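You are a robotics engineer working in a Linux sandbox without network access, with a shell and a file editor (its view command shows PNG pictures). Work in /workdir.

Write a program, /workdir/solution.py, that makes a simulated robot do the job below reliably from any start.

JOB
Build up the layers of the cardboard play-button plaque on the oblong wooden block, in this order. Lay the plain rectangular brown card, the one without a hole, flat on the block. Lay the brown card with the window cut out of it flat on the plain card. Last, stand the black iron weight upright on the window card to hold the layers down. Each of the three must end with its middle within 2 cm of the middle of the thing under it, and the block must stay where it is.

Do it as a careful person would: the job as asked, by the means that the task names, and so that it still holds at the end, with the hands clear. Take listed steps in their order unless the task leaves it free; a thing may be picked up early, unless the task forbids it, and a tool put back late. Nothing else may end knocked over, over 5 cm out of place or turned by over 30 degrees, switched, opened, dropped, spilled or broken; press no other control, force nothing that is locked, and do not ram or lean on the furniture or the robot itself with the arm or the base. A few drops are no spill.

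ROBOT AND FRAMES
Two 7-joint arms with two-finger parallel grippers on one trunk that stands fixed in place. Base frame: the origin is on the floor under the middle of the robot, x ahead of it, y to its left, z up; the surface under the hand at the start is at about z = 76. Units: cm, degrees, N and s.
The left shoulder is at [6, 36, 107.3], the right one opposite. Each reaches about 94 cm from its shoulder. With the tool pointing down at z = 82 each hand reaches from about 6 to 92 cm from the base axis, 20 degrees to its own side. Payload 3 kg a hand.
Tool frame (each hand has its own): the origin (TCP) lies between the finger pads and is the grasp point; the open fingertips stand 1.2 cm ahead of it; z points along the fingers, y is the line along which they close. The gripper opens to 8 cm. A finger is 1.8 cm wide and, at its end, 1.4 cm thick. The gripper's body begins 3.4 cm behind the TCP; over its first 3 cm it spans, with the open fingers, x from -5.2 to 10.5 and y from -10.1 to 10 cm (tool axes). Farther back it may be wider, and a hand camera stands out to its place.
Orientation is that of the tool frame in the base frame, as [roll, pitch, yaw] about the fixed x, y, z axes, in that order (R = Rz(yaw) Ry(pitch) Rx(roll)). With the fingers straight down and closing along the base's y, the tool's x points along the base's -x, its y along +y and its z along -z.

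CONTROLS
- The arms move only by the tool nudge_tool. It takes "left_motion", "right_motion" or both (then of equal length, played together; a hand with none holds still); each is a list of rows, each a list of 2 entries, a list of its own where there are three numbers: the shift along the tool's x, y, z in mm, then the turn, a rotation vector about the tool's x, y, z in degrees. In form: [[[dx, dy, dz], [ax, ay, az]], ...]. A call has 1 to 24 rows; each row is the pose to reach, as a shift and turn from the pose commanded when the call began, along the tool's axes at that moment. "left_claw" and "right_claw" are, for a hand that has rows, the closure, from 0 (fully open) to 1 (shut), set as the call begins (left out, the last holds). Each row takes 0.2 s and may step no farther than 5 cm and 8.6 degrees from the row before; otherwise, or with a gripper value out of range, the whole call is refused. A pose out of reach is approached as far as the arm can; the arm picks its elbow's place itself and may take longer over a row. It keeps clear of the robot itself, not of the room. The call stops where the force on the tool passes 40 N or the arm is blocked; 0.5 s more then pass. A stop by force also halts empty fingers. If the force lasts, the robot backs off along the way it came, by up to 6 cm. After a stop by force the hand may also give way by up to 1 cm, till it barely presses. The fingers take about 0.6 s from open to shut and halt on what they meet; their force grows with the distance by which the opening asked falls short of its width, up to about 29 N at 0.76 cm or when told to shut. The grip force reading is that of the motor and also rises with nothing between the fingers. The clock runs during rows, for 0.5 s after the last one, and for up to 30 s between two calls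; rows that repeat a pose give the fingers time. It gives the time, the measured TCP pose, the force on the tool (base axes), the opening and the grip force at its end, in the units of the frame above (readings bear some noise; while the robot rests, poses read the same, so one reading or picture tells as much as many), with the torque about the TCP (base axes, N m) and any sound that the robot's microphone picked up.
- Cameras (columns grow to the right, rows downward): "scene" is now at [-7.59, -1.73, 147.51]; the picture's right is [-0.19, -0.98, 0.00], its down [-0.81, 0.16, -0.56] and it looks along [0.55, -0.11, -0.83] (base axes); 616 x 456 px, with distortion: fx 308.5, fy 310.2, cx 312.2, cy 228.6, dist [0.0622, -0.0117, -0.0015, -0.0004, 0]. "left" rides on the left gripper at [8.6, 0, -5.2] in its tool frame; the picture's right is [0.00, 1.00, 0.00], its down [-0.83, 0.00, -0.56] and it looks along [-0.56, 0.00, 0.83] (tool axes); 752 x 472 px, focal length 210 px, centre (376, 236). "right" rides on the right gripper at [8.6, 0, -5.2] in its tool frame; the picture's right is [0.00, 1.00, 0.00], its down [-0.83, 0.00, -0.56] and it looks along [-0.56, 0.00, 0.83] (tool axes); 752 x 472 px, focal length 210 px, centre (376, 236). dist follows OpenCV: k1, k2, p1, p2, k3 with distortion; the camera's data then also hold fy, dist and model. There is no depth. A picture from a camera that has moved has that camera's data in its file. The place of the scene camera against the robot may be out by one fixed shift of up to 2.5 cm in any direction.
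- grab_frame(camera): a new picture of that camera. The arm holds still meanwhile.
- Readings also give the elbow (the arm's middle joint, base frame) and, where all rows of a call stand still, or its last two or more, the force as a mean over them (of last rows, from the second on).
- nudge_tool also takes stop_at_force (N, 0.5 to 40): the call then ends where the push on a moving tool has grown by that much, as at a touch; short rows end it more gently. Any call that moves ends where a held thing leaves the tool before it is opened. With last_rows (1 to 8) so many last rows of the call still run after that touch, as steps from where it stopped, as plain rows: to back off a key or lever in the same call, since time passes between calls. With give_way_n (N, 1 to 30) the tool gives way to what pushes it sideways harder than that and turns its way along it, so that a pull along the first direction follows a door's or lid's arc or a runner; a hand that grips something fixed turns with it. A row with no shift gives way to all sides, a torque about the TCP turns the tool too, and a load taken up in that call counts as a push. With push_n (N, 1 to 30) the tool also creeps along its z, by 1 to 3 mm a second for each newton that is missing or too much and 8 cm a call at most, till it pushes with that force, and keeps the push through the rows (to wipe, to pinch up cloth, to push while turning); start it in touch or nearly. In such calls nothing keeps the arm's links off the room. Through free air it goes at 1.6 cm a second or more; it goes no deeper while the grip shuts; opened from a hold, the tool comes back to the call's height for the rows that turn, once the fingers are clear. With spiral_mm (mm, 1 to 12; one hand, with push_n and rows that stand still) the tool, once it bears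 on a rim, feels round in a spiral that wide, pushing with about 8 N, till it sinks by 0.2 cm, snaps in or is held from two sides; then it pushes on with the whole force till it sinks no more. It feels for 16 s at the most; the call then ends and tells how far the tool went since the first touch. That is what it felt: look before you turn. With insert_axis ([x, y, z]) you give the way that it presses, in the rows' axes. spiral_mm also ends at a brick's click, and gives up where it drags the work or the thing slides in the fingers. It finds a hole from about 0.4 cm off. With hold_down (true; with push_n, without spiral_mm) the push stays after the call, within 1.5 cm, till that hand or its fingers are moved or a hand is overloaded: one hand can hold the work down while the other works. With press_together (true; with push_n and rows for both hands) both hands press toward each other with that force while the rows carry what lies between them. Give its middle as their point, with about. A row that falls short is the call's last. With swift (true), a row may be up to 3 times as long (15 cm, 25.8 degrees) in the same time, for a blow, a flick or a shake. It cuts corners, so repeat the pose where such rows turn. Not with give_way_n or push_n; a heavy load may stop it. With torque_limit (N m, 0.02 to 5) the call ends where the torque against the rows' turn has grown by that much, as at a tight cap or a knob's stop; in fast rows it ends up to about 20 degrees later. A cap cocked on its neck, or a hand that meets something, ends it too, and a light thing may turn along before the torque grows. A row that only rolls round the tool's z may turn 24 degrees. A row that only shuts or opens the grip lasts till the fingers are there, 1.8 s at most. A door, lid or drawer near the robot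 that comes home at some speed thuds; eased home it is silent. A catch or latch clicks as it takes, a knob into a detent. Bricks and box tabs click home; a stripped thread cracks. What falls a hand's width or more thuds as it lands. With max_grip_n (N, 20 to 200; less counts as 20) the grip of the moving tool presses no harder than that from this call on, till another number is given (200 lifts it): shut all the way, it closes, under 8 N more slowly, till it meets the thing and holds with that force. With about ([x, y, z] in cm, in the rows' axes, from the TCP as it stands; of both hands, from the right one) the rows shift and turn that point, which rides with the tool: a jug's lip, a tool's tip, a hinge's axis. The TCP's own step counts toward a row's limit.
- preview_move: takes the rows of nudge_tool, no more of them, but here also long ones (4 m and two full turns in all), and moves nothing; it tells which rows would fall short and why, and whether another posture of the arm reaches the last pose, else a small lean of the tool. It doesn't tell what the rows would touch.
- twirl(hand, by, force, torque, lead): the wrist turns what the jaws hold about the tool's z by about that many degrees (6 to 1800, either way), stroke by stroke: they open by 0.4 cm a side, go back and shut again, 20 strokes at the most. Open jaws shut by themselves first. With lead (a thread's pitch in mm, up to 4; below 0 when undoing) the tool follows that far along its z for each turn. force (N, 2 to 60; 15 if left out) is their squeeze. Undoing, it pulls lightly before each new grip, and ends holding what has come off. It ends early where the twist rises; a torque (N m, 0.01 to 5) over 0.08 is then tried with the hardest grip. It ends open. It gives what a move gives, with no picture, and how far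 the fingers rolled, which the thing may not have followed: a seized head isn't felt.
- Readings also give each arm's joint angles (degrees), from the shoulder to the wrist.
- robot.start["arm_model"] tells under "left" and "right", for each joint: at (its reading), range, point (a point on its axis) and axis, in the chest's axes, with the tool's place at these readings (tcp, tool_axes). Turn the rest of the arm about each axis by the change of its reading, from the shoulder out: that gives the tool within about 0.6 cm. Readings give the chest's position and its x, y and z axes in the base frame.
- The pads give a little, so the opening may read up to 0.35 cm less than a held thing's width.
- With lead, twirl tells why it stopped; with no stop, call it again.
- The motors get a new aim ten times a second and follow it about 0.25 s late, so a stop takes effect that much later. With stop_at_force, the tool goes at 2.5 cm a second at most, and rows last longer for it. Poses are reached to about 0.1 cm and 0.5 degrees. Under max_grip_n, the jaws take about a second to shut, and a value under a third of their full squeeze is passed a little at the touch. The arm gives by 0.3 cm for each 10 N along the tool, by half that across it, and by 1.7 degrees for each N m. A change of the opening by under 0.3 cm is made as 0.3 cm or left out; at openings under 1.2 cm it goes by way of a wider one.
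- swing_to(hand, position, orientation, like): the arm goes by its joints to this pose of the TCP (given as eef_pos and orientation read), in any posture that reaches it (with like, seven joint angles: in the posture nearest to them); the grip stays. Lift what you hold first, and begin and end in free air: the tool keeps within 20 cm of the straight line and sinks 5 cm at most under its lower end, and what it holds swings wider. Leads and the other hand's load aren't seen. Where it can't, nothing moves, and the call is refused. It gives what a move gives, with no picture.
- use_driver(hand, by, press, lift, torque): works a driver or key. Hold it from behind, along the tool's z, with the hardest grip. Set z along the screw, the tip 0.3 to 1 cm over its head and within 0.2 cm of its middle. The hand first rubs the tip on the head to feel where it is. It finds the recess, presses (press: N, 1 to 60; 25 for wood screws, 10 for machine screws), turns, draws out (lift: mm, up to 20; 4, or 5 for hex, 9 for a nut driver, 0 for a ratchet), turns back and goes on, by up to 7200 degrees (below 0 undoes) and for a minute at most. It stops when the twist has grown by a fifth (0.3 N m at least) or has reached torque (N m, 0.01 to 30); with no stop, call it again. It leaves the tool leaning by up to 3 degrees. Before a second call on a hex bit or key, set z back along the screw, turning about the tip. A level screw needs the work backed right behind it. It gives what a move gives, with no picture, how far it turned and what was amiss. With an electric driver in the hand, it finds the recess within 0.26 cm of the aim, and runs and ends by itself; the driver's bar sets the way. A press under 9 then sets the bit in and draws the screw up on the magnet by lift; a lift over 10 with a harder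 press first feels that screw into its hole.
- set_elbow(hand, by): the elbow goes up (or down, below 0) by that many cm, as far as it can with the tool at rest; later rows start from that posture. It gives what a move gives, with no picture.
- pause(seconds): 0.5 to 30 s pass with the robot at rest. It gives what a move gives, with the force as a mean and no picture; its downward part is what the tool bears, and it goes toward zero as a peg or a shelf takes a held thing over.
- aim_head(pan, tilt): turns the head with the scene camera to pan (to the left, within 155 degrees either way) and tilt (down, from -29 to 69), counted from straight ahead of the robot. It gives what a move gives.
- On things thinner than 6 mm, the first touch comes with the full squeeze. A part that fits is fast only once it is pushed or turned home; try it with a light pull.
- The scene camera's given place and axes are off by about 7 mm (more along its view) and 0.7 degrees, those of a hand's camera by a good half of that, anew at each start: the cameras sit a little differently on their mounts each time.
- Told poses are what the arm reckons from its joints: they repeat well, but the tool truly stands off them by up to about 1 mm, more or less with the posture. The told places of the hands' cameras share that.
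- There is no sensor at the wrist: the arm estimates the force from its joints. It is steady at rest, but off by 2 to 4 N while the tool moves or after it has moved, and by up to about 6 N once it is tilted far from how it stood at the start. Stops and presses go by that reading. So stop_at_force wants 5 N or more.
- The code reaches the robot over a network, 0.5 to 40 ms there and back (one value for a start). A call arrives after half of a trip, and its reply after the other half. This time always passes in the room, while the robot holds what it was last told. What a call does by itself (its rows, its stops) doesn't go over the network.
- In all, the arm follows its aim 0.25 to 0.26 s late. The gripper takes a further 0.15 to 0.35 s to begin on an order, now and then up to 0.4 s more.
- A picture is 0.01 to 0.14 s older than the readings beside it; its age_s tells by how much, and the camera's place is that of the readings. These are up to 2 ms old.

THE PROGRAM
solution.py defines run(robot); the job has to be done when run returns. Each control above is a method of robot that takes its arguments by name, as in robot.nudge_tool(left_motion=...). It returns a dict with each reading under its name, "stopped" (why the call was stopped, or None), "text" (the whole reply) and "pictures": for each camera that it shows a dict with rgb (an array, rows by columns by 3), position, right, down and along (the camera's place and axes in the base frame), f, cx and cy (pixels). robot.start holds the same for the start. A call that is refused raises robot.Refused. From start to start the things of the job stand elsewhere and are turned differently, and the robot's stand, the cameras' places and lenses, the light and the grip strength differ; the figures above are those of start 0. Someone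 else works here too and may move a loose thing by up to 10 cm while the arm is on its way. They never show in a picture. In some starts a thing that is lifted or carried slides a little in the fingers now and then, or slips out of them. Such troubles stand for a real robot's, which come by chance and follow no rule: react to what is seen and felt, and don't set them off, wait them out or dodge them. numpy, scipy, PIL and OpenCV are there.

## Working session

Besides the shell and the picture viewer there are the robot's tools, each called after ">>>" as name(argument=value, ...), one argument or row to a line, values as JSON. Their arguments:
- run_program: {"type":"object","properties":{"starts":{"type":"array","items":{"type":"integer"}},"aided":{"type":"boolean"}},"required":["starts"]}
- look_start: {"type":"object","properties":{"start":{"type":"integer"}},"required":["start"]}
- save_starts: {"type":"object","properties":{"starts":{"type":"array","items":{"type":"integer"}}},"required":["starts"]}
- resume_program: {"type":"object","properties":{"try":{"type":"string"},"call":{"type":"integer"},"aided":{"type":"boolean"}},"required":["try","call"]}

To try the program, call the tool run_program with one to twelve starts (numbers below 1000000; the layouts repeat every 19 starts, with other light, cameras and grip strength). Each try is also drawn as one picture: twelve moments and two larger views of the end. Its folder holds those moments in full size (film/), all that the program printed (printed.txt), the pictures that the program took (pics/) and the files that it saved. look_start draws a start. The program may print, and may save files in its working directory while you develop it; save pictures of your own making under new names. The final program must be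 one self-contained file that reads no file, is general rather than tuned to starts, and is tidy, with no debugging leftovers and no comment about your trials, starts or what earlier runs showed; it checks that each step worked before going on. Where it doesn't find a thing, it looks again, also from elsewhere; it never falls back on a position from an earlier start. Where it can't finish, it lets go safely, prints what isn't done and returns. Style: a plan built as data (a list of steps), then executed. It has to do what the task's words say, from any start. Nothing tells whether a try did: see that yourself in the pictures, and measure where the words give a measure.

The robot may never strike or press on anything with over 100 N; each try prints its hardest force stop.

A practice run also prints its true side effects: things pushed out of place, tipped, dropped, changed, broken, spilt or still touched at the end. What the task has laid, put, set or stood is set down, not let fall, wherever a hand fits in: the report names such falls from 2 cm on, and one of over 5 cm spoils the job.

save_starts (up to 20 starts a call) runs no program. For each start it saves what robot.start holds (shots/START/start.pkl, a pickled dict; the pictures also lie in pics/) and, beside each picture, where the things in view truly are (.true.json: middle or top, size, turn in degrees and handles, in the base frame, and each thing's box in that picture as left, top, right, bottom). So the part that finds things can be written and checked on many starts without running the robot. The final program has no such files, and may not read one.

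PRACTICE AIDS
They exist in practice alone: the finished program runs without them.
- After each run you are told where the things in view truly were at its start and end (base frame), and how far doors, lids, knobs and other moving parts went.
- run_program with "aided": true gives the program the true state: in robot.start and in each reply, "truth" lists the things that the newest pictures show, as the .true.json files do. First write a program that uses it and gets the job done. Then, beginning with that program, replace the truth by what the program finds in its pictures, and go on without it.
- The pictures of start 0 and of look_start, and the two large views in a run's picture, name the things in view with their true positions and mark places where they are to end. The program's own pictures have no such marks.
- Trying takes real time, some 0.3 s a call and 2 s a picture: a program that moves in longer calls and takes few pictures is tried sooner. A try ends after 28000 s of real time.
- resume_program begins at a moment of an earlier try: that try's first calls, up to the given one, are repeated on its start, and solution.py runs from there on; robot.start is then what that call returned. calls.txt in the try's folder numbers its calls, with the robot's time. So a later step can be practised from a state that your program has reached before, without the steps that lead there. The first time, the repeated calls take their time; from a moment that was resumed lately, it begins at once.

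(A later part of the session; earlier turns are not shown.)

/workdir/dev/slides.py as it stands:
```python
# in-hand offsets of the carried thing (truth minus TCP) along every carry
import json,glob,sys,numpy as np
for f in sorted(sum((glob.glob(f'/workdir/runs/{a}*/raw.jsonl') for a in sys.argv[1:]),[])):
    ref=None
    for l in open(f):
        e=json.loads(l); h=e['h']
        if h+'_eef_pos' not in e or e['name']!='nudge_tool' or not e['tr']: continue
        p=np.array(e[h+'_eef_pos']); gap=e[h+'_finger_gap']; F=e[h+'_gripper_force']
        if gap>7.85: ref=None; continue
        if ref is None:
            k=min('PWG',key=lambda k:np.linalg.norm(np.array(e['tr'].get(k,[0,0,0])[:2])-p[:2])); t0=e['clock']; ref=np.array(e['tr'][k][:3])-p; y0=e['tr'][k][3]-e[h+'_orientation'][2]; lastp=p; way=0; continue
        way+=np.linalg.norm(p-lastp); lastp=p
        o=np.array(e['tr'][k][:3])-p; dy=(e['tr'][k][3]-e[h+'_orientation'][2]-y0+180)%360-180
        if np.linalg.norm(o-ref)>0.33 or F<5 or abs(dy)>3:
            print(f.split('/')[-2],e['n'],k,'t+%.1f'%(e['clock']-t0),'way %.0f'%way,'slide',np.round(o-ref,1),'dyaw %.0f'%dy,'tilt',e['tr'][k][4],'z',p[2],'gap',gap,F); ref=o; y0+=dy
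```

>>> run_program(
  starts=[0,2,3,6,9,10,15,18],
  aided=true,
)

```text
start 0: the program ran to its end; ended at 151 s after 113 calls; force stops 0; side effects: none; picture: runs/010_start0/film.png
truly, at the start (base frame, cm): cardboard blank middle [44.0, -6.6, 76.1], turned -90.0 degrees; wooden plinth top [64.0, -5.0, 78.9], turned 0.0 degrees; window card middle [54.0, 20.0, 76.1], turned -90.0 degrees; top cardboard blank top [44.0, -6.6, 76.3], turned -90.0 degrees; iron weight middle [59.5, -24.6, 79.6], turned -158.0 degrees; press-out ring middle [68.8, 11.0, 77.5], turned -90.0 degrees; press screw middle [75.0, -37.5, 100.0], turned to 0.0 degrees (shut 0.0, open 1800.0); wooden plinth middle [64.0, -5.0, 77.5], turned 0.0 degrees; press yoke middle [76.5, -37.5, 87.0], slid to 0.0 (shut 0.0, open 6.0); press platen middle [76.5, -37.5, 84.4], slid to -0.0 (shut 0.0, open 1.4); board clip middle [76.5, 51.4, 77.6], turned to -0.0 degrees (shut 0.0, open 28.0); clipboard middle [86.0, 41.5, 76.8], turned 44.0 degrees; glue jar lid middle [87.5, -3.5, 81.7], turned -80.0 degrees; glue jar middle [87.5, -3.5, 79.0], turned -80.0 degrees
truly, at the end (base frame, cm): cardboard blank middle [64.1, -5.0, 79.1], turned -90.0 degrees; wooden plinth top [64.0, -5.0, 78.9], turned 0.0 degrees; window card middle [64.1, -4.9, 79.4], turned -89.0 degrees; top cardboard blank top [64.1, -5.0, 79.2], turned -90.0 degrees; iron weight middle [64.3, -5.1, 83.1], turned -157.0 degrees; press screw middle [75.0, -37.5, 100.0], turned to 0.0 degrees (shut 0.0, open 1800.0)
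truly, parts that move: press screw turns from 0 (shut) to 1800 (open) degrees: 0 at the start, 0 to 0 on the way, 0 at the end; press yoke slides from 0 (shut) to 60 (open) mm: 0 at the start, 0 to 0 on the way, 0 at the end; press platen slides from 0 (shut) to 14 (open) mm: -0 at the start, -0 to -0 on the way, -0 at the end; board clip turns from 0 (shut) to 28 (open) degrees: -0 at the start, -0 to -0 on the way, -0 at the end; glue gun trigger turns from 0 (shut) to 16 (open) degrees: -0 at the start, -0 to -0 on the way, -0 at the end; hot-melt stick slides from 0 (shut) to 64 (open) mm: 0 at the start, 0 to 0 on the way, 0 at the end; glue gun switch slides from 0 (shut) to 7 (open) mm: 0 at the start, 0 to 0 on the way, 0 at the end
step: lay the plain card on the block
FAULT 8.5 0.0
trouble: test drop
step: lay the plain card on the block
step: lay the plain card on the block
step: lay the window card on the plain card
step: stand the weight on the window card
done: all three layers are in place

start 2: the program ran to its end; ended at 228 s after 188 calls; force stops 0; side effects: window card doesn't lie flat; picture: runs/010_start2/film.png
truly, at the start (base frame, cm): cardboard blank middle [54.0, -6.1, 76.1], turned -90.0 degrees; wooden plinth top [69.0, -5.0, 78.9], turned 0.0 degrees; window card middle [59.0, 20.0, 76.1], turned -90.0 degrees; top cardboard blank top [54.0, -6.1, 76.3], turned -90.0 degrees; iron weight middle [55.8, -24.1, 79.6], turned -104.0 degrees; press screw middle [80.0, -37.5, 100.0], turned to 0.0 degrees (shut 0.0, open 1800.0); wooden plinth middle [69.0, -5.0, 77.5], turned 0.0 degrees; press-out ring middle [73.8, 11.0, 77.5], turned -90.0 degrees; press yoke middle [81.5, -37.5, 87.0], slid to 0.0 (shut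 0.0, open 6.0); press platen middle [81.5, -37.5, 84.4], slid to -0.0 (shut 0.0, open 1.4)
truly, at the end (base frame, cm): cardboard blank middle [69.2, -5.0, 79.1], turned -89.0 degrees; wooden plinth top [69.0, -5.0, 78.9], turned 0.0 degrees; window card middle [58.0, -5.0, 77.7], turned -90.0 degrees; top cardboard blank top [69.2, -5.0, 79.3], turned -89.0 degrees; iron weight middle [55.8, -24.1, 79.6], turned -104.0 degrees; press screw middle [80.0, -37.5, 100.0], turned to 0.0 degrees (shut 0.0, open 1800.0)
truly, parts that move: press screw turns from 0 (shut) to 1800 (open) degrees: 0 at the start, 0 to 0 on the way, 0 at the end; press yoke slides from 0 (shut) to 60 (open) mm: 0 at the start, 0 to 0 on the way, 0 at the end; press platen slides from 0 (shut) to 14 (open) mm: -0 at the start, -0 to -0 on the way, -0 at the end; hot-melt stick slides from 0 (shut) to 64 (open) mm: 0 at the start, 0 to 0 on the way, 0 at the end; board clip turns from 0 (shut) to 28 (open) degrees: -0 at the start, -0 to -0 on the way, -0 at the end; glue gun trigger turns from 0 (shut) to 16 (open) degrees: -0 at the start, -0 to -0 on the way, -0 at the end
step: lay the plain card on the block
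step: lay the window card on the plain card
the window card has been moved
step: lay the window card on the plain card
FAULT 8.0 0.0
trouble: test drop
step: lay the window card on the plain card
step: lay the window card on the plain card
the window card has been moved
step: lay the window card on the plain card
the window card has been moved
step: lay the window card on the plain card
the window card has been moved
step: lay the window card on the plain card
the window card has been moved
step: lay the window card on the plain card
the window card has been moved
step: lay the window card on the plain card
the window card has been moved
step: lay the window card on the plain card
the window card has been moved
step: lay the window card on the plain card
the window card has been moved
step: lay the window card on the plain card
the window card has been moved
step: lay the window card on the plain card
the window card has been moved
step: lay the window card on the plain card
the window card has been moved
step: lay the window card on the plain card
the window card has been moved
step: lay the window card on the plain card
the window card has been moved
step: lay the window card on the plain card
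the window card has been moved
step: lay the window card on the plain card
the window card has been moved
step: lay the window card on the plain card
the window card has been moved
not done: lay the window card on the plain card; stand the weight on the window card

start 3: the program ran to its end; ended at 129 s after 104 calls; force stops 0; side effects: none; picture: runs/010_start3/film.png
truly, at the start (base frame, cm): cardboard blank middle [40.0, -12.7, 76.1], turned -90.0 degrees; wooden plinth top [59.0, -5.0, 78.9], turned 0.0 degrees; window card middle [49.0, 20.0, 76.1], turned -90.0 degrees; top cardboard blank top [40.0, -12.7, 76.3], turned -90.0 degrees; iron weight middle [57.0, -29.3, 79.6], turned -98.0 degrees; press screw middle [70.0, -37.5, 100.0], turned to 0.0 degrees (shut 0.0, open 1800.0); press yoke middle [71.5, -37.5, 87.0], slid to 0.0 (shut 0.0, open 6.0); press platen middle [71.5, -37.5, 84.4], slid to -0.0 (shut 0.0, open 1.4); press-out ring middle [63.8, 11.0, 77.5], turned -90.0 degrees; wooden plinth middle [59.0, -5.0, 77.5], turned 0.0 degrees; board clip middle [71.5, 51.4, 77.6], turned to -0.0 degrees (shut 0.0, open 28.0); clipboard middle [81.0, 41.5, 76.8], turned 44.0 degrees; glue brush middle [85.1, -13.5, 84.8], turned 60.0 degrees; glue jar lid middle [82.5, -3.5, 81.7], turned -80.0 degrees; glue brush pot middle [83.5, -12.5, 80.2], turned -90.0 degrees
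truly, at the end (base frame, cm): cardboard blank middle [58.9, -4.9, 79.1], turned -90.0 degrees; wooden plinth top [59.0, -5.0, 78.9], turned 0.0 degrees; window card middle [59.1, -4.7, 79.4], turned -89.0 degrees; top cardboard blank top [58.9, -4.9, 79.2], turned -90.0 degrees; iron weight middle [59.1, -4.9, 83.1], turned -98.0 degrees; press screw middle [70.0, -37.5, 100.0], turned to 0.0 degrees (shut 0.0, open 1800.0); press yoke middle [71.5, -37.5, 87.0], slid to 0.0 (shut 0.0, open 6.0); press platen middle [71.5, -37.5, 84.4], slid to -0.0 (shut 0.0, open 1.4)
truly, parts that move: press screw turns from 0 (shut) to 1800 (open) degrees: 0 at the start, 0 to 0 on the way, 0 at the end; press yoke slides from 0 (shut) to 60 (open) mm: 0 at the start, 0 to 0 on the way, 0 at the end; press platen slides from 0 (shut) to 14 (open) mm: -0 at the start, -0 to -0 on the way, -0 at the end; board clip turns from 0 (shut) to 28 (open) degrees: -0 at the start, -0 to -0 on the way, -0 at the end; hot-melt stick slides from 0 (shut) to 64 (open) mm: 0 at the start, 0 to 0 on the way, 0 at the end; glue gun trigger turns from 0 (shut) to 16 (open) degrees: -0 at the start, -0 to -0 on the way, -0 at the end
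step: lay the plain card on the block
FAULT 3.5 0.0
trouble: test drop
step: lay the plain card on the block
step: lay the window card on the plain card
step: stand the weight on the window card
done: all three layers are in place

start 6: the program ran to its end; ended at 154 s after 126 calls; force stops 0; side effects: none; picture: runs/010_start6/film.png
truly, at the start (base frame, cm): cardboard blank middle [36.2, 14.8, 76.1], turned -90.0 degrees; wooden plinth top [59.0, -5.0, 78.9], turned 0.0 degrees; window card middle [49.0, 20.0, 76.1], turned -90.0 degrees; top cardboard blank top [36.2, 14.8, 76.3], turned -90.0 degrees; iron weight middle [41.3, -14.1, 79.6], turned 87.0 degrees; press screw middle [70.0, -37.5, 100.0], turned to 0.0 degrees (shut 0.0, open 1800.0); press-out ring middle [63.8, 11.0, 77.5], turned -90.0 degrees; wooden plinth middle [59.0, -5.0, 77.5], turned 0.0 degrees; board clip middle [71.5, 51.4, 77.6], turned to -0.0 degrees (shut 0.0, open 28.0); press yoke middle [71.5, -37.5, 87.0], slid to 0.0 (shut 0.0, open 6.0); clipboard middle [81.0, 41.5, 76.8], turned 44.0 degrees; press platen middle [71.5, -37.5, 84.4], slid to -0.0 (shut 0.0, open 1.4); glue brush middle [85.1, -13.5, 84.8], turned 60.0 degrees; glue jar lid middle [82.5, -3.5, 81.7], turned -80.0 degrees; glue brush pot middle [83.5, -12.5, 80.2], turned -90.0 degrees
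truly, at the end (base frame, cm): cardboard blank middle [59.1, -4.8, 79.1], turned -90.0 degrees; wooden plinth top [59.0, -5.0, 78.9], turned 0.0 degrees; window card middle [59.1, -5.0, 79.4], turned -89.0 degrees; top cardboard blank top [59.1, -4.9, 79.2], turned -90.0 degrees; iron weight middle [59.1, -4.8, 83.1], turned 87.0 degrees; press screw middle [70.0, -37.5, 100.0], turned to 0.0 degrees (shut 0.0, open 1800.0); press yoke middle [71.5, -37.5, 87.0], slid to 0.0 (shut 0.0, open 6.0); press platen middle [71.5, -37.5, 84.4], slid to -0.0 (shut 0.0, open 1.4)
truly, parts that move: press screw turns from 0 (shut) to 1800 (open) degrees: 0 at the start, 0 to 0 on the way, 0 at the end; board clip turns from 0 (shut) to 28 (open) degrees: -0 at the start, -0 to -0 on the way, -0 at the end; press yoke slides from 0 (shut) to 60 (open) mm: 0 at the start, 0 to 0 on the way, 0 at the end; press platen slides from 0 (shut) to 14 (open) mm: -0 at the start, -0 to -0 on the way, -0 at the end
step: lay the plain card on the block
step: lay the window card on the plain card
FAULT 3.0 0.0
trouble: test drop
step: lay the window card on the plain card
trouble: the window card slipped out of the fingers
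step: lay the window card on the plain card
step: stand the weight on the window card
done: all three layers are in place

start 9: the program ran to its end; ended at 159 s after 129 calls; force stops 0; side effects: none; picture: runs/010_start9/film.png
truly, at the start (base frame, cm): cardboard blank middle [44.4, -4.7, 76.1], turned -90.0 degrees; wooden plinth top [59.0, -15.0, 78.9], turned 0.0 degrees; window card middle [49.0, 10.0, 76.1], turned -90.0 degrees; top cardboard blank top [44.4, -4.7, 76.3], turned -90.0 degrees; iron weight middle [45.2, -29.7, 79.6], turned 141.0 degrees; wooden plinth middle [59.0, -15.0, 77.5], turned 0.0 degrees; press screw middle [70.0, -47.5, 100.0], turned to 0.0 degrees (shut 0.0, open 1800.0); press-out ring middle [63.8, 1.0, 77.5], turned -90.0 degrees; press yoke middle [71.5, -47.5, 87.0], slid to 0.0 (shut 0.0, open 6.0); press platen middle [71.5, -47.5, 84.4], slid to -0.0 (shut 0.0, open 1.4); board clip middle [71.5, 41.4, 77.6], turned to -0.0 degrees (shut 0.0, open 28.0); glue brush middle [85.1, -23.5, 84.8], turned 60.0 degrees; glue jar lid middle [82.5, -13.5, 81.7], turned -80.0 degrees; clipboard middle [81.0, 31.5, 76.8], turned 44.0 degrees; glue brush pot middle [83.5, -22.5, 80.2], turned -90.0 degrees; glue jar middle [82.5, -13.5, 79.0], turned -80.0 degrees
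truly, at the end (base frame, cm): cardboard blank middle [59.2, -14.8, 79.1], turned -89.0 degrees; wooden plinth top [59.0, -15.0, 78.9], turned 0.0 degrees; window card middle [59.4, -14.8, 79.4], turned -89.0 degrees; top cardboard blank top [59.2, -14.8, 79.2], turned -89.0 degrees; iron weight middle [59.6, -14.8, 83.1], turned 141.0 degrees; press screw middle [70.0, -47.5, 100.0], turned to 0.0 degrees (shut 0.0, open 1800.0); press yoke middle [71.5, -47.5, 87.0], slid to 0.0 (shut 0.0, open 6.0); press platen middle [71.5, -47.5, 84.4], slid to -0.0 (shut 0.0, open 1.4)
truly, parts that move: press screw turns from 0 (shut) to 1800 (open) degrees: 0 at the start, 0 to 0 on the way, 0 at the end; press yoke slides from 0 (shut) to 60 (open) mm: 0 at the start, 0 to 0 on the way, 0 at the end; press platen slides from 0 (shut) to 14 (open) mm: -0 at the start, -0 to -0 on the way, -0 at the end; board clip turns from 0 (shut) to 28 (open) degrees: -0 at the start, -0 to -0 on the way, -0 at the end; glue gun trigger turns from 0 (shut) to 16 (open) degrees: -0 at the start, -0 to -0 on the way, -0 at the end
step: lay the plain card on the block
step: lay the window card on the plain card
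the window card has been moved
step: lay the window card on the plain card
trouble: the window card slipped out of the fingers
step: lay the window card on the plain card
step: stand the weight on the window card
FAULT 3.0 0.0
trouble: test drop
step: stand the weight on the window card
done: all three layers are in place

start 10: the program ran to its end; ended at 306 s after 313 calls; force stops 0; side effects: weight tipped; picture: runs/010_start10/film.png
truly, at the start (base frame, cm): cardboard blank middle [42.1, 6.3, 76.1], turned -90.0 degrees; wooden plinth top [64.0, -15.0, 78.9], turned 0.0 degrees; window card middle [54.0, 10.0, 76.1], turned -90.0 degrees; top cardboard blank top [42.1, 6.3, 76.3], turned -90.0 degrees; iron weight middle [51.2, -35.5, 79.6], turned -134.0 degrees; press screw middle [75.0, -47.5, 100.0], turned to 0.0 degrees (shut 0.0, open 1800.0); press yoke middle [76.5, -47.5, 87.0], slid to 0.0 (shut 0.0, open 6.0); board clip middle [76.5, 41.4, 77.6], turned to -0.0 degrees (shut 0.0, open 28.0); wooden plinth middle [64.0, -15.0, 77.5], turned 0.0 degrees; press platen middle [76.5, -47.5, 84.4], slid to -0.0 (shut 0.0, open 1.4); press-out ring middle [68.8, 1.0, 77.5], turned -90.0 degrees; clipboard middle [86.0, 31.5, 76.8], turned 44.0 degrees; glue brush middle [90.1, -23.4, 84.8], turned 60.0 degrees; glue brush pot middle [88.5, -22.5, 80.2], turned -90.0 degrees; glue jar lid middle [87.5, -13.5, 81.7], turned -80.0 degrees; glue jar middle [87.5, -13.5, 79.0], turned -80.0 degrees
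truly, at the end (base frame, cm): cardboard blank middle [64.6, -14.8, 79.1], turned -90.0 degrees; wooden plinth top [64.0, -15.0, 78.9], turned 0.0 degrees; window card middle [64.7, -14.7, 79.4], turned -90.0 degrees; top cardboard blank top [64.6, -14.8, 79.3], turned -90.0 degrees; iron weight middle [49.6, -14.2, 78.8], turned -68.0 degrees; press screw middle [75.0, -47.5, 100.0], turned to 0.0 degrees (shut 0.0, open 1800.0); press yoke middle [76.5, -47.5, 87.0], slid to 0.0 (shut 0.0, open 6.0)
truly, parts that move: press screw turns from 0 (shut) to 1800 (open) degrees: 0 at the start, 0 to 0 on the way, 0 at the end; press yoke slides from 0 (shut) to 60 (open) mm: 0 at the start, 0 to 0 on the way, 0 at the end; board clip turns from 0 (shut) to 28 (open) degrees: -0 at the start, -0 to -0 on the way, -0 at the end; press platen slides from 0 (shut) to 14 (open) mm: -0 at the start, -0 to -0 on the way, -0 at the end
step: lay the plain card on the block
step: lay the window card on the plain card
step: stand the weight on the window card
FAULT 8.0 0.0
trouble: test drop
step: stand the weight on the window card
trouble: the iron weight is not where it was seen
step: stand the weight on the window card
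trouble: the iron weight is not where it was seen
step: stand the weight on the window card
trouble: the iron weight is not where it was seen
step: stand the weight on the window card
trouble: the iron weight is not where it was seen
step: stand the weight on the window card
trouble: the iron weight is not where it was seen
step: stand the weight on the window card
trouble: the iron weight is not where it was seen
step: stand the weight on the window card
trouble: the iron weight is not where it was seen
step: stand the weight on the window card
trouble: the iron weight is not where it was seen
step: stand the weight on the window card
trouble: the iron weight is not where it was seen
step: stand the weight on the window card
trouble: the iron weight is not where it was seen
step: stand the weight on the window card
trouble: the iron weight is not where it was seen
step: stand the weight on the window card
trouble: the iron weight is not where it was seen
step: stand the weight on the window card
trouble: the iron weight is not where it was seen
step: stand the weight on the window card
trouble: the iron weight is not where it was seen
step: stand the weight on the window card
trouble: the iron weight is not where it was seen
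step: stand the weight on the window card
trouble: the iron weight is not where it was seen
step: stand the weight on the window card
trouble: the iron weight is not where it was seen
not done: stand the weight on the window card

start 15: the program ran to its end; ended at 201 s after 138 calls; force stops 0; side effects: none; picture: runs/010_start15/film.png
truly, at the start (base frame, cm): cardboard blank middle [37.9, -7.5, 76.1], turned -90.0 degrees; wooden plinth top [54.0, -5.0, 78.9], turned 0.0 degrees; window card middle [44.0, 20.0, 76.1], turned -90.0 degrees; top cardboard blank top [37.9, -7.5, 76.3], turned -90.0 degrees; iron weight middle [52.0, -27.2, 79.6], turned 139.0 degrees; press screw middle [65.0, -37.5, 100.0], turned to 0.0 degrees (shut 0.0, open 1800.0); press-out ring middle [58.8, 11.0, 77.5], turned -90.0 degrees; press yoke middle [66.5, -37.5, 87.0], slid to 0.0 (shut 0.0, open 6.0); press platen middle [66.5, -37.5, 84.4], slid to -0.0 (shut 0.0, open 1.4); board clip middle [66.5, 51.4, 77.6], turned to -0.0 degrees (shut 0.0, open 28.0); clipboard middle [76.0, 41.5, 76.8], turned 44.0 degrees; wooden plinth middle [54.0, -5.0, 77.5], turned 0.0 degrees; glue brush middle [80.1, -13.5, 84.8], turned 60.0 degrees; glue brush pot middle [78.5, -12.5, 80.2], turned -90.0 degrees; glue jar lid middle [77.5, -3.5, 81.7], turned -80.0 degrees; glue jar middle [77.5, -3.5, 79.0], turned -80.0 degrees
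truly, at the end (base frame, cm): cardboard blank middle [54.2, -5.1, 79.1], turned -91.0 degrees; wooden plinth top [54.0, -5.0, 78.9], turned 0.0 degrees; window card middle [54.3, -5.2, 79.4], turned -91.0 degrees; top cardboard blank top [54.2, -5.1, 79.2], turned -91.0 degrees; iron weight middle [54.3, -5.1, 83.1], turned 139.0 degrees; press screw middle [65.0, -37.5, 100.0], turned to 0.0 degrees (shut 0.0, open 1800.0); press yoke middle [66.5, -37.5, 87.0], slid to 0.0 (shut 0.0, open 6.0); press platen middle [66.5, -37.5, 84.4], slid to -0.0 (shut 0.0, open 1.4); board clip middle [66.5, 51.4, 77.6], turned to -0.0 degrees (shut 0.0, open 28.0)
truly, parts that move: press screw turns from 0 (shut) to 1800 (open) degrees: 0 at the start, 0 to 0 on the way, 0 at the end; press yoke slides from 0 (shut) to 60 (open) mm: 0 at the start, 0 to 0 on the way, 0 at the end; press platen slides from 0 (shut) to 14 (open) mm: -0 at the start, -0 to -0 on the way, -0 at the end; board clip turns from 0 (shut) to 28 (open) degrees: -0 at the start, -0 to -0 on the way, -0 at the end; glue gun trigger turns from 0 (shut) to 16 (open) degrees: -0 at the start, -0 to -0 on the way, -0 at the end; hot-melt stick slides from 0 (shut) to 64 (open) mm: 0 at the start, 0 to 0 on the way, 0 at the end
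step: lay the plain card on the block
FAULT 1.0 -5.5
trouble: test drop
step: lay the plain card on the block
trouble: the plain card is not where it was seen
step: lay the plain card on the block
step: lay the plain card on the block
step: lay the window card on the plain card
step: stand the weight on the window card
done: all three layers are in place

start 18: the program ran to its end; ended at 108 s after 89 calls; force stops 0; side effects: none; picture: runs/010_start18/film.png
truly, at the start (base frame, cm): cardboard blank middle [50.2, -25.1, 76.1], turned -90.0 degrees; wooden plinth top [64.0, -15.0, 78.9], turned 0.0 degrees; window card middle [54.0, 10.0, 76.1], turned -90.0 degrees; top cardboard blank top [50.2, -25.1, 76.3], turned -90.0 degrees; iron weight middle [39.5, -22.8, 79.6], turned 99.0 degrees; wooden plinth middle [64.0, -15.0, 77.5], turned 0.0 degrees; press-out ring middle [68.8, 1.0, 77.5], turned -90.0 degrees; press screw middle [75.0, -47.5, 100.0], turned to 0.0 degrees (shut 0.0, open 1800.0); press yoke middle [76.5, -47.5, 87.0], slid to 0.0 (shut 0.0, open 6.0); press platen middle [76.5, -47.5, 84.4], slid to -0.0 (shut 0.0, open 1.4)
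truly, at the end (base frame, cm): cardboard blank middle [64.3, -15.0, 79.1], turned -91.0 degrees; wooden plinth top [64.0, -15.0, 78.9], turned 0.0 degrees; window card middle [63.9, -15.0, 79.4], turned -90.0 degrees; top cardboard blank top [64.3, -15.0, 79.2], turned -91.0 degrees; iron weight middle [64.0, -15.1, 83.1], turned 99.0 degrees; press screw middle [75.0, -47.5, 100.0], turned to 0.0 degrees (shut 0.0, open 1800.0); press yoke middle [76.5, -47.5, 87.0], slid to 0.0 (shut 0.0, open 6.0)
truly, parts that move: press screw turns from 0 (shut) to 1800 (open) degrees: 0 at the start, 0 to 0 on the way, 0 at the end; press yoke slides from 0 (shut) to 60 (open) mm: 0 at the start, 0 to 0 on the way, 0 at the end; press platen slides from 0 (shut) to 14 (open) mm: -0 at the start, -0 to -0 on the way, -0 at the end; board clip turns from 0 (shut) to 28 (open) degrees: -0 at the start, -0 to -0 on the way, -0 at the end
step: lay the plain card on the block
step: lay the window card on the plain card
step: stand the weight on the window card
done: all three layers are in place
```

```bash
cd /workdir && for s in 2 15 0; do echo == $s; awk '/FAULT/{f=1} f' runs/010_start$s/log.txt | grep -v "agree\|aim_\| t[0-9]* 44.0\| 109\.\| 110\.\| 108\.9" | cut -c1-165 | head -$([ $s = 15 ] && echo 42 || echo 22); done; echo == 10; grep -B1 -A5 FAULT runs/010_start10/log.txt | cut -c1-200; python3 dev/slides.py 010
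```

```text
== 2
>> FAULT 8.0 0.0
>> trouble: test drop
55 nudg l t70 59.81 -5.11 91.92 yaw0.8 Fz -0.9 gap 7.98 0.1  
57 nudg r t78 67.14 -5.05 92.8 yaw0.0 Fz -0.7 gap 8.0 0.0  
      see window card 60.57 -5.05 79.3 yaw -0.8 s 0.66
      see window card 61.04 -4.84 76.0 yaw 2.2 s 0.84
      find_leaning window card 60.78 -5.05 77.8 yaw 359.2 s 0.99 slope 20/180
      still_under plain card True
      see wooden block 69.88 -5.69 76.0 yaw 10.5 s -0.80
>> step: lay the window card on the plain card
67 nudg r t92 68.18 -5.07 89.93 yaw0.0 Fz -0.2 gap 8.0 0.1  
68 nudg r t97 68.18 -5.07 89.94 yaw0.0 Fz -0.2 gap 0.0 17.6  
69 nudg r t101 68.12 -5.06 81.62 yaw0.0 Fz 0.8 gap 0.0 17.1  
70 nudg r t102 68.17 -5.08 80.68 yaw0.0 Fz 0.5 gap 0.0 17.6  
71 nudg r t105 61.37 -5.07 80.79 yaw-0.1 Fz -2.0 gap 0.0 17.2  {'W': [58.0, -5.0, 77.7, -90.0, 17]}
72 nudg r t106 61.35 -5.11 89.97 yaw-0.1 Fz -1.6 gap 0.0 17.3  
73 nudg r t109 61.36 -5.11 90.0 yaw-0.1 Fz -0.9 gap 8.0 0.0  
74 nudg r t110 61.32 -5.07 93.99 yaw-0.1 Fz 0.6 gap 8.0 0.0  
      see window card 58.44 -5.11 76.0 yaw 360.0 s 0.81
>> step: lay the window card on the plain card
77 nudg r t111 58.47 -5.17 89.96 yaw-0.1 Fz 0.7 gap 8.0 0.1  
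      see iron weight 55.96 -24.10 76.0 yaw 0.0 s 0.98
== 15
>> FAULT 1.0 -5.5
>> trouble: test drop
24 nudg r t33 53.1 -10.46 92.06 yaw0.9 Fz -1.2 gap 8.01 0.0  {'P': [53.0, -11.6, 77.7, -90.0, 25]}
25 nudg r t34 52.15 -5.01 92.96 yaw0.4 Fz -1.7 gap 8.01 0.1  {'P': [53.0, -11.7, 77.7, -90.0, 25]}
      see plain card 52.99 -12.16 79.0 yaw 0.0 s -0.54
      see plain card 53.91 -12.05 76.0 yaw -9.2 s 0.11
      find_leaning plain card 53.23 -11.68 77.7 yaw 360.8 s 0.96 slope 26/271
      see wooden block 54.13 -5.05 76.0 yaw 0.0 s 0.99
28 nudg l t39 36.0 15.97 108.83 yaw0.0 Fz -1.2 gap 8.01 0.0  
>> step: lay the plain card on the block
35 nudg l t47 53.19 -6.07 90.05 yaw-89.4 Fz -0.7 gap 8.01 0.0  
36 nudg l t52 53.19 -6.02 90.06 yaw-89.4 Fz -0.7 gap 0.03 0.0  
37 nudg l t56 53.15 -6.06 81.24 yaw-89.1 Fz -0.2 gap 0.03 0.1  
38 nudg l t58 53.17 -5.99 80.48 yaw-89.0 Fz -0.4 gap 0.03 0.1  
39 nudg l t60 53.2 -9.93 80.41 yaw-89.5 Fz -1.1 gap 0.03 0.1  {'P': [53.1, -12.2, 76.1, -91.0, 0]}
40 nudg l t61 53.23 -9.97 90.05 yaw-89.5 Fz -0.7 gap 0.03 0.0  
41 nudg l t64 53.21 -9.98 90.06 yaw-89.6 Fz -0.5 gap 8.01 0.1  
42 nudg l t64 53.2 -9.93 93.96 yaw-89.5 Fz 0.0 gap 8.01 0.0  
      see plain card 53.10 -12.10 76.0 yaw 359.2 s 0.50
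      see plain card 53.10 -12.04 76.0 yaw 360.0 s 0.46
>> trouble: the plain card is not where it was seen
45 nudg r t72 52.1 -5.16 92.82 yaw-0.1 Fz -0.5 gap 8.01 0.0  
      see plain card 52.83 -10.75 79.0 yaw -0.8 s -0.22
      see plain card 53.31 -12.33 76.0 yaw 0.0 s 0.85
      find_leaning plain card 52.87 -12.21 77.7 yaw 356.2 s 0.70 slope 26/271
      see wooden block 54.19 -5.05 76.0 yaw 0.0 s 0.99
>> step: lay the plain card on the block
55 nudg r t87 60.89 -12.32 89.99 yaw-0.7 Fz -0.6 gap 8.01 0.0  
56 nudg r t93 60.99 -12.28 89.99 yaw-0.7 Fz -0.2 gap 0.0 21.0  
57 nudg r t98 60.89 -12.3 78.03 yaw-0.7 Fz -0.5 gap 0.0 21.2  
58 nudg r t100 60.87 -12.35 77.26 yaw-0.7 Fz 0.2 gap 0.0 21.3 TOUCH 
59 nudg r t105 51.08 -12.25 77.28 yaw-0.7 Fz -1.0 gap 0.0 21.0  {'P': [44.7, -12.2, 76.1, -91.0, 0]}
60 nudg r t105 50.63 -12.24 77.24 yaw-0.7 Fz 0.2 gap 0.0 21.1  {'P': [44.3, -12.2, 76.1, -91.0, 0]}
61 nudg r t107 50.57 -12.23 89.93 yaw-0.7 Fz -0.8 gap 0.0 21.5  {'P': [44.2, -12.2, 76.1, -91.0, 0]}
62 nudg r t109 50.58 -12.23 89.93 yaw-0.6 Fz -0.3 gap 7.98 0.0  
63 nudg r t110 50.64 -12.18 93.98 yaw-0.6 Fz -1.1 gap 7.98 0.0  
      see plain card 44.40 -12.43 76.0 yaw 0.0 s 0.93
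>> step: lay the plain card on the block
66 nudg r t112 44.4 -12.41 90.09 yaw-0.1 Fz -0.9 gap 7.98 0.1  
      see window card 43.90 19.66 76.0 yaw -0.8 s 0.96
      see iron weight 52.20 -27.08 76.0 yaw 0.0 s 0.99
      see plain card 44.40 -12.33 76.0 yaw 0.0 s 0.92
== 0
>> FAULT 8.5 0.0
>> trouble: test drop
26 nudg r t32 55.63 -5.01 92.02 yaw0.2 Fz -0.6 gap 7.99 0.1  
27 nudg r t33 62.18 -5.07 93.05 yaw0.2 Fz -1.2 gap 7.99 0.0  
      see plain card 55.55 -4.78 79.0 yaw -2.2 s 0.60
      see plain card 56.39 -5.27 76.0 yaw -2.2 s 0.88
      find_leaning plain card 55.88 -5.06 77.7 yaw 180.8 s 0.98 slope 18/180
      see wooden block 64.09 -5.06 76.0 yaw 0.8 s 0.99
29 nudg r t37 36.05 -15.85 108.87 yaw0.1 Fz 0.0 gap 7.99 0.0  
30 nudg l t38 36.07 16.0 108.74 yaw0.0 Fz 1.0 gap 7.99 0.0  
>> step: lay the plain card on the block
37 nudg r t46 63.36 -5.13 90.04 yaw-0.1 Fz -0.1 gap 7.99 0.0  
38 nudg r t50 63.34 -5.13 90.02 yaw-0.1 Fz 0.1 gap 0.0 16.8  
39 nudg r t54 63.42 -5.02 81.31 yaw-0.1 Fz 1.2 gap 0.0 17.1  
40 nudg r t56 63.39 -5.08 80.43 yaw-0.1 Fz 1.3 gap 0.0 16.5  
41 nudg r t59 56.23 -5.1 80.42 yaw-0.1 Fz 0.8 gap 0.0 17.2  {'P': [52.1, -4.9, 76.1, -90.0, 0]}
42 nudg r t60 56.2 -5.13 89.99 yaw-0.1 Fz -1.2 gap 0.0 16.7  
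43 nudg r t63 56.21 -5.13 90.02 yaw-0.1 Fz -1.2 gap 7.99 0.1  
44 nudg r t64 56.19 -5.08 93.94 yaw-0.1 Fz -0.8 gap 7.99 0.0  
      see plain card 52.29 -5.00 76.0 yaw 180.0 s 0.80
>> step: lay the plain card on the block
47 nudg r t65 52.4 -5.0 90.06 yaw0.3 Fz 0.0 gap 7.99 0.1  
== 10
73 nudg r t91 56.31 -14.66 86.63 yaw0.0 Fz 2.1 gap 7.96 0.0  {'P': [64.6, -14.8, 79.1, -90.0, 0], 'W': [64.7, -14.7, 79.4, -90.0, 0], 'G': [49.6, -14.2, 78.8, -68.0, 115]}
>> FAULT 8.0 0.0
>> trouble: test drop
74 nudg r t92 56.32 -14.59 92.02 yaw0.0 Fz -0.4 gap 7.96 0.0  
75 nudg r t93 62.15 -14.96 93.01 yaw0.2 Fz 0.4 gap 7.96 0.0  
      see iron weight 75.69 -25.54 79.6 yaw 0.0 s -1.65
      see iron weight 51.34 -14.15 76.0 yaw 0.0 s 0.92
010_start0 39 P t+4.0 way 9 slide [-0.1 -0.1  8.7] dyaw 0 tilt 24 z 81.31 gap 0.0 17.1
010_start0 40 P t+5.6 way 10 slide [0.  0.1 0.9] dyaw 0 tilt 24 z 80.43 gap 0.0 16.5
010_start0 41 P t+9.1 way 17 slide [ 3.8  0.  -2.2] dyaw 0 tilt 0 z 80.42 gap 0.0 17.2
010_start0 42 P t+10.2 way 26 slide [ 0.   0.  -9.6] dyaw 0 tilt 0 z 89.99 gap 0.0 16.7
010_start15 37 P t+4.0 way 9 slide [0.  0.  8.8] dyaw -0 tilt 25 z 81.24 gap 0.03 0.1
010_start15 38 P t+5.3 way 10 slide [-0.  -0.1  0.8] dyaw -0 tilt 25 z 80.48 gap 0.03 0.1
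010_start15 39 P t+7.5 way 14 slide [ 0.1  3.4 -1.5] dyaw -0 tilt 0 z 80.41 gap 0.03 0.1
010_start15 40 P t+8.6 way 23 slide [-0.   0.  -9.6] dyaw 0 tilt 0 z 90.05 gap 0.03 0.0
010_start15 57 P t+5.3 way 12 slide [ 0.1  0.  12. ] dyaw 0 tilt 0 z 78.03 gap 0.0 21.2
010_start15 58 P t+7.1 way 13 slide [0.  0.  0.8] dyaw 0 tilt 0 z 77.26 gap 0.0 21.3
010_start15 59 P t+11.6 way 23 slide [ 1.4 -0.1 -0. ] dyaw 0 tilt 0 z 77.28 gap 0.0 21.0
010_start15 61 P t+13.6 way 36 slide [  0.   -0.  -12.7] dyaw 0 tilt 0 z 89.93 gap 0.0 21.5
010_start2 69 P t+3.9 way 8 slide [ 0.1 -0.   8.3] dyaw 0 tilt 0 z 81.62 gap 0.0 17.1
010_start2 70 P t+5.4 way 9 slide [-0.   0.   0.9] dyaw 0 tilt 0 z 80.68 gap 0.0 17.6
010_start2 71 P t+8.7 way 16 slide [ 6.8 -0.  -0.1] dyaw 0 tilt 0 z 80.79 gap 0.0 17.2
010_start2 72 P t+9.8 way 25 slide [ 0.   0.  -9.2] dyaw 0 tilt 0 z 89.97 gap 0.0 17.3
010_start3 72 W t+8.2 way 45 slide [-0.6 -0.1 -0.1] dyaw -0 tilt 0 z 81.6 gap 6.95 19.5
010_start6 72 W t+1.9 way 4 slide [-1.3  0.  -0.9] dyaw -0 tilt 0 z 81.5 gap 6.44 0.1
010_start9 49 W t+2.9 way 22 slide [-1.   6.2 -1. ] dyaw 0 tilt 0 z 78.3 gap 6.36 0.0
010_start9 77 W t+6.5 way 26 slide [-0.6 -0.   0. ] dyaw -0 tilt 0 z 81.55 gap 6.96 20.1
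```

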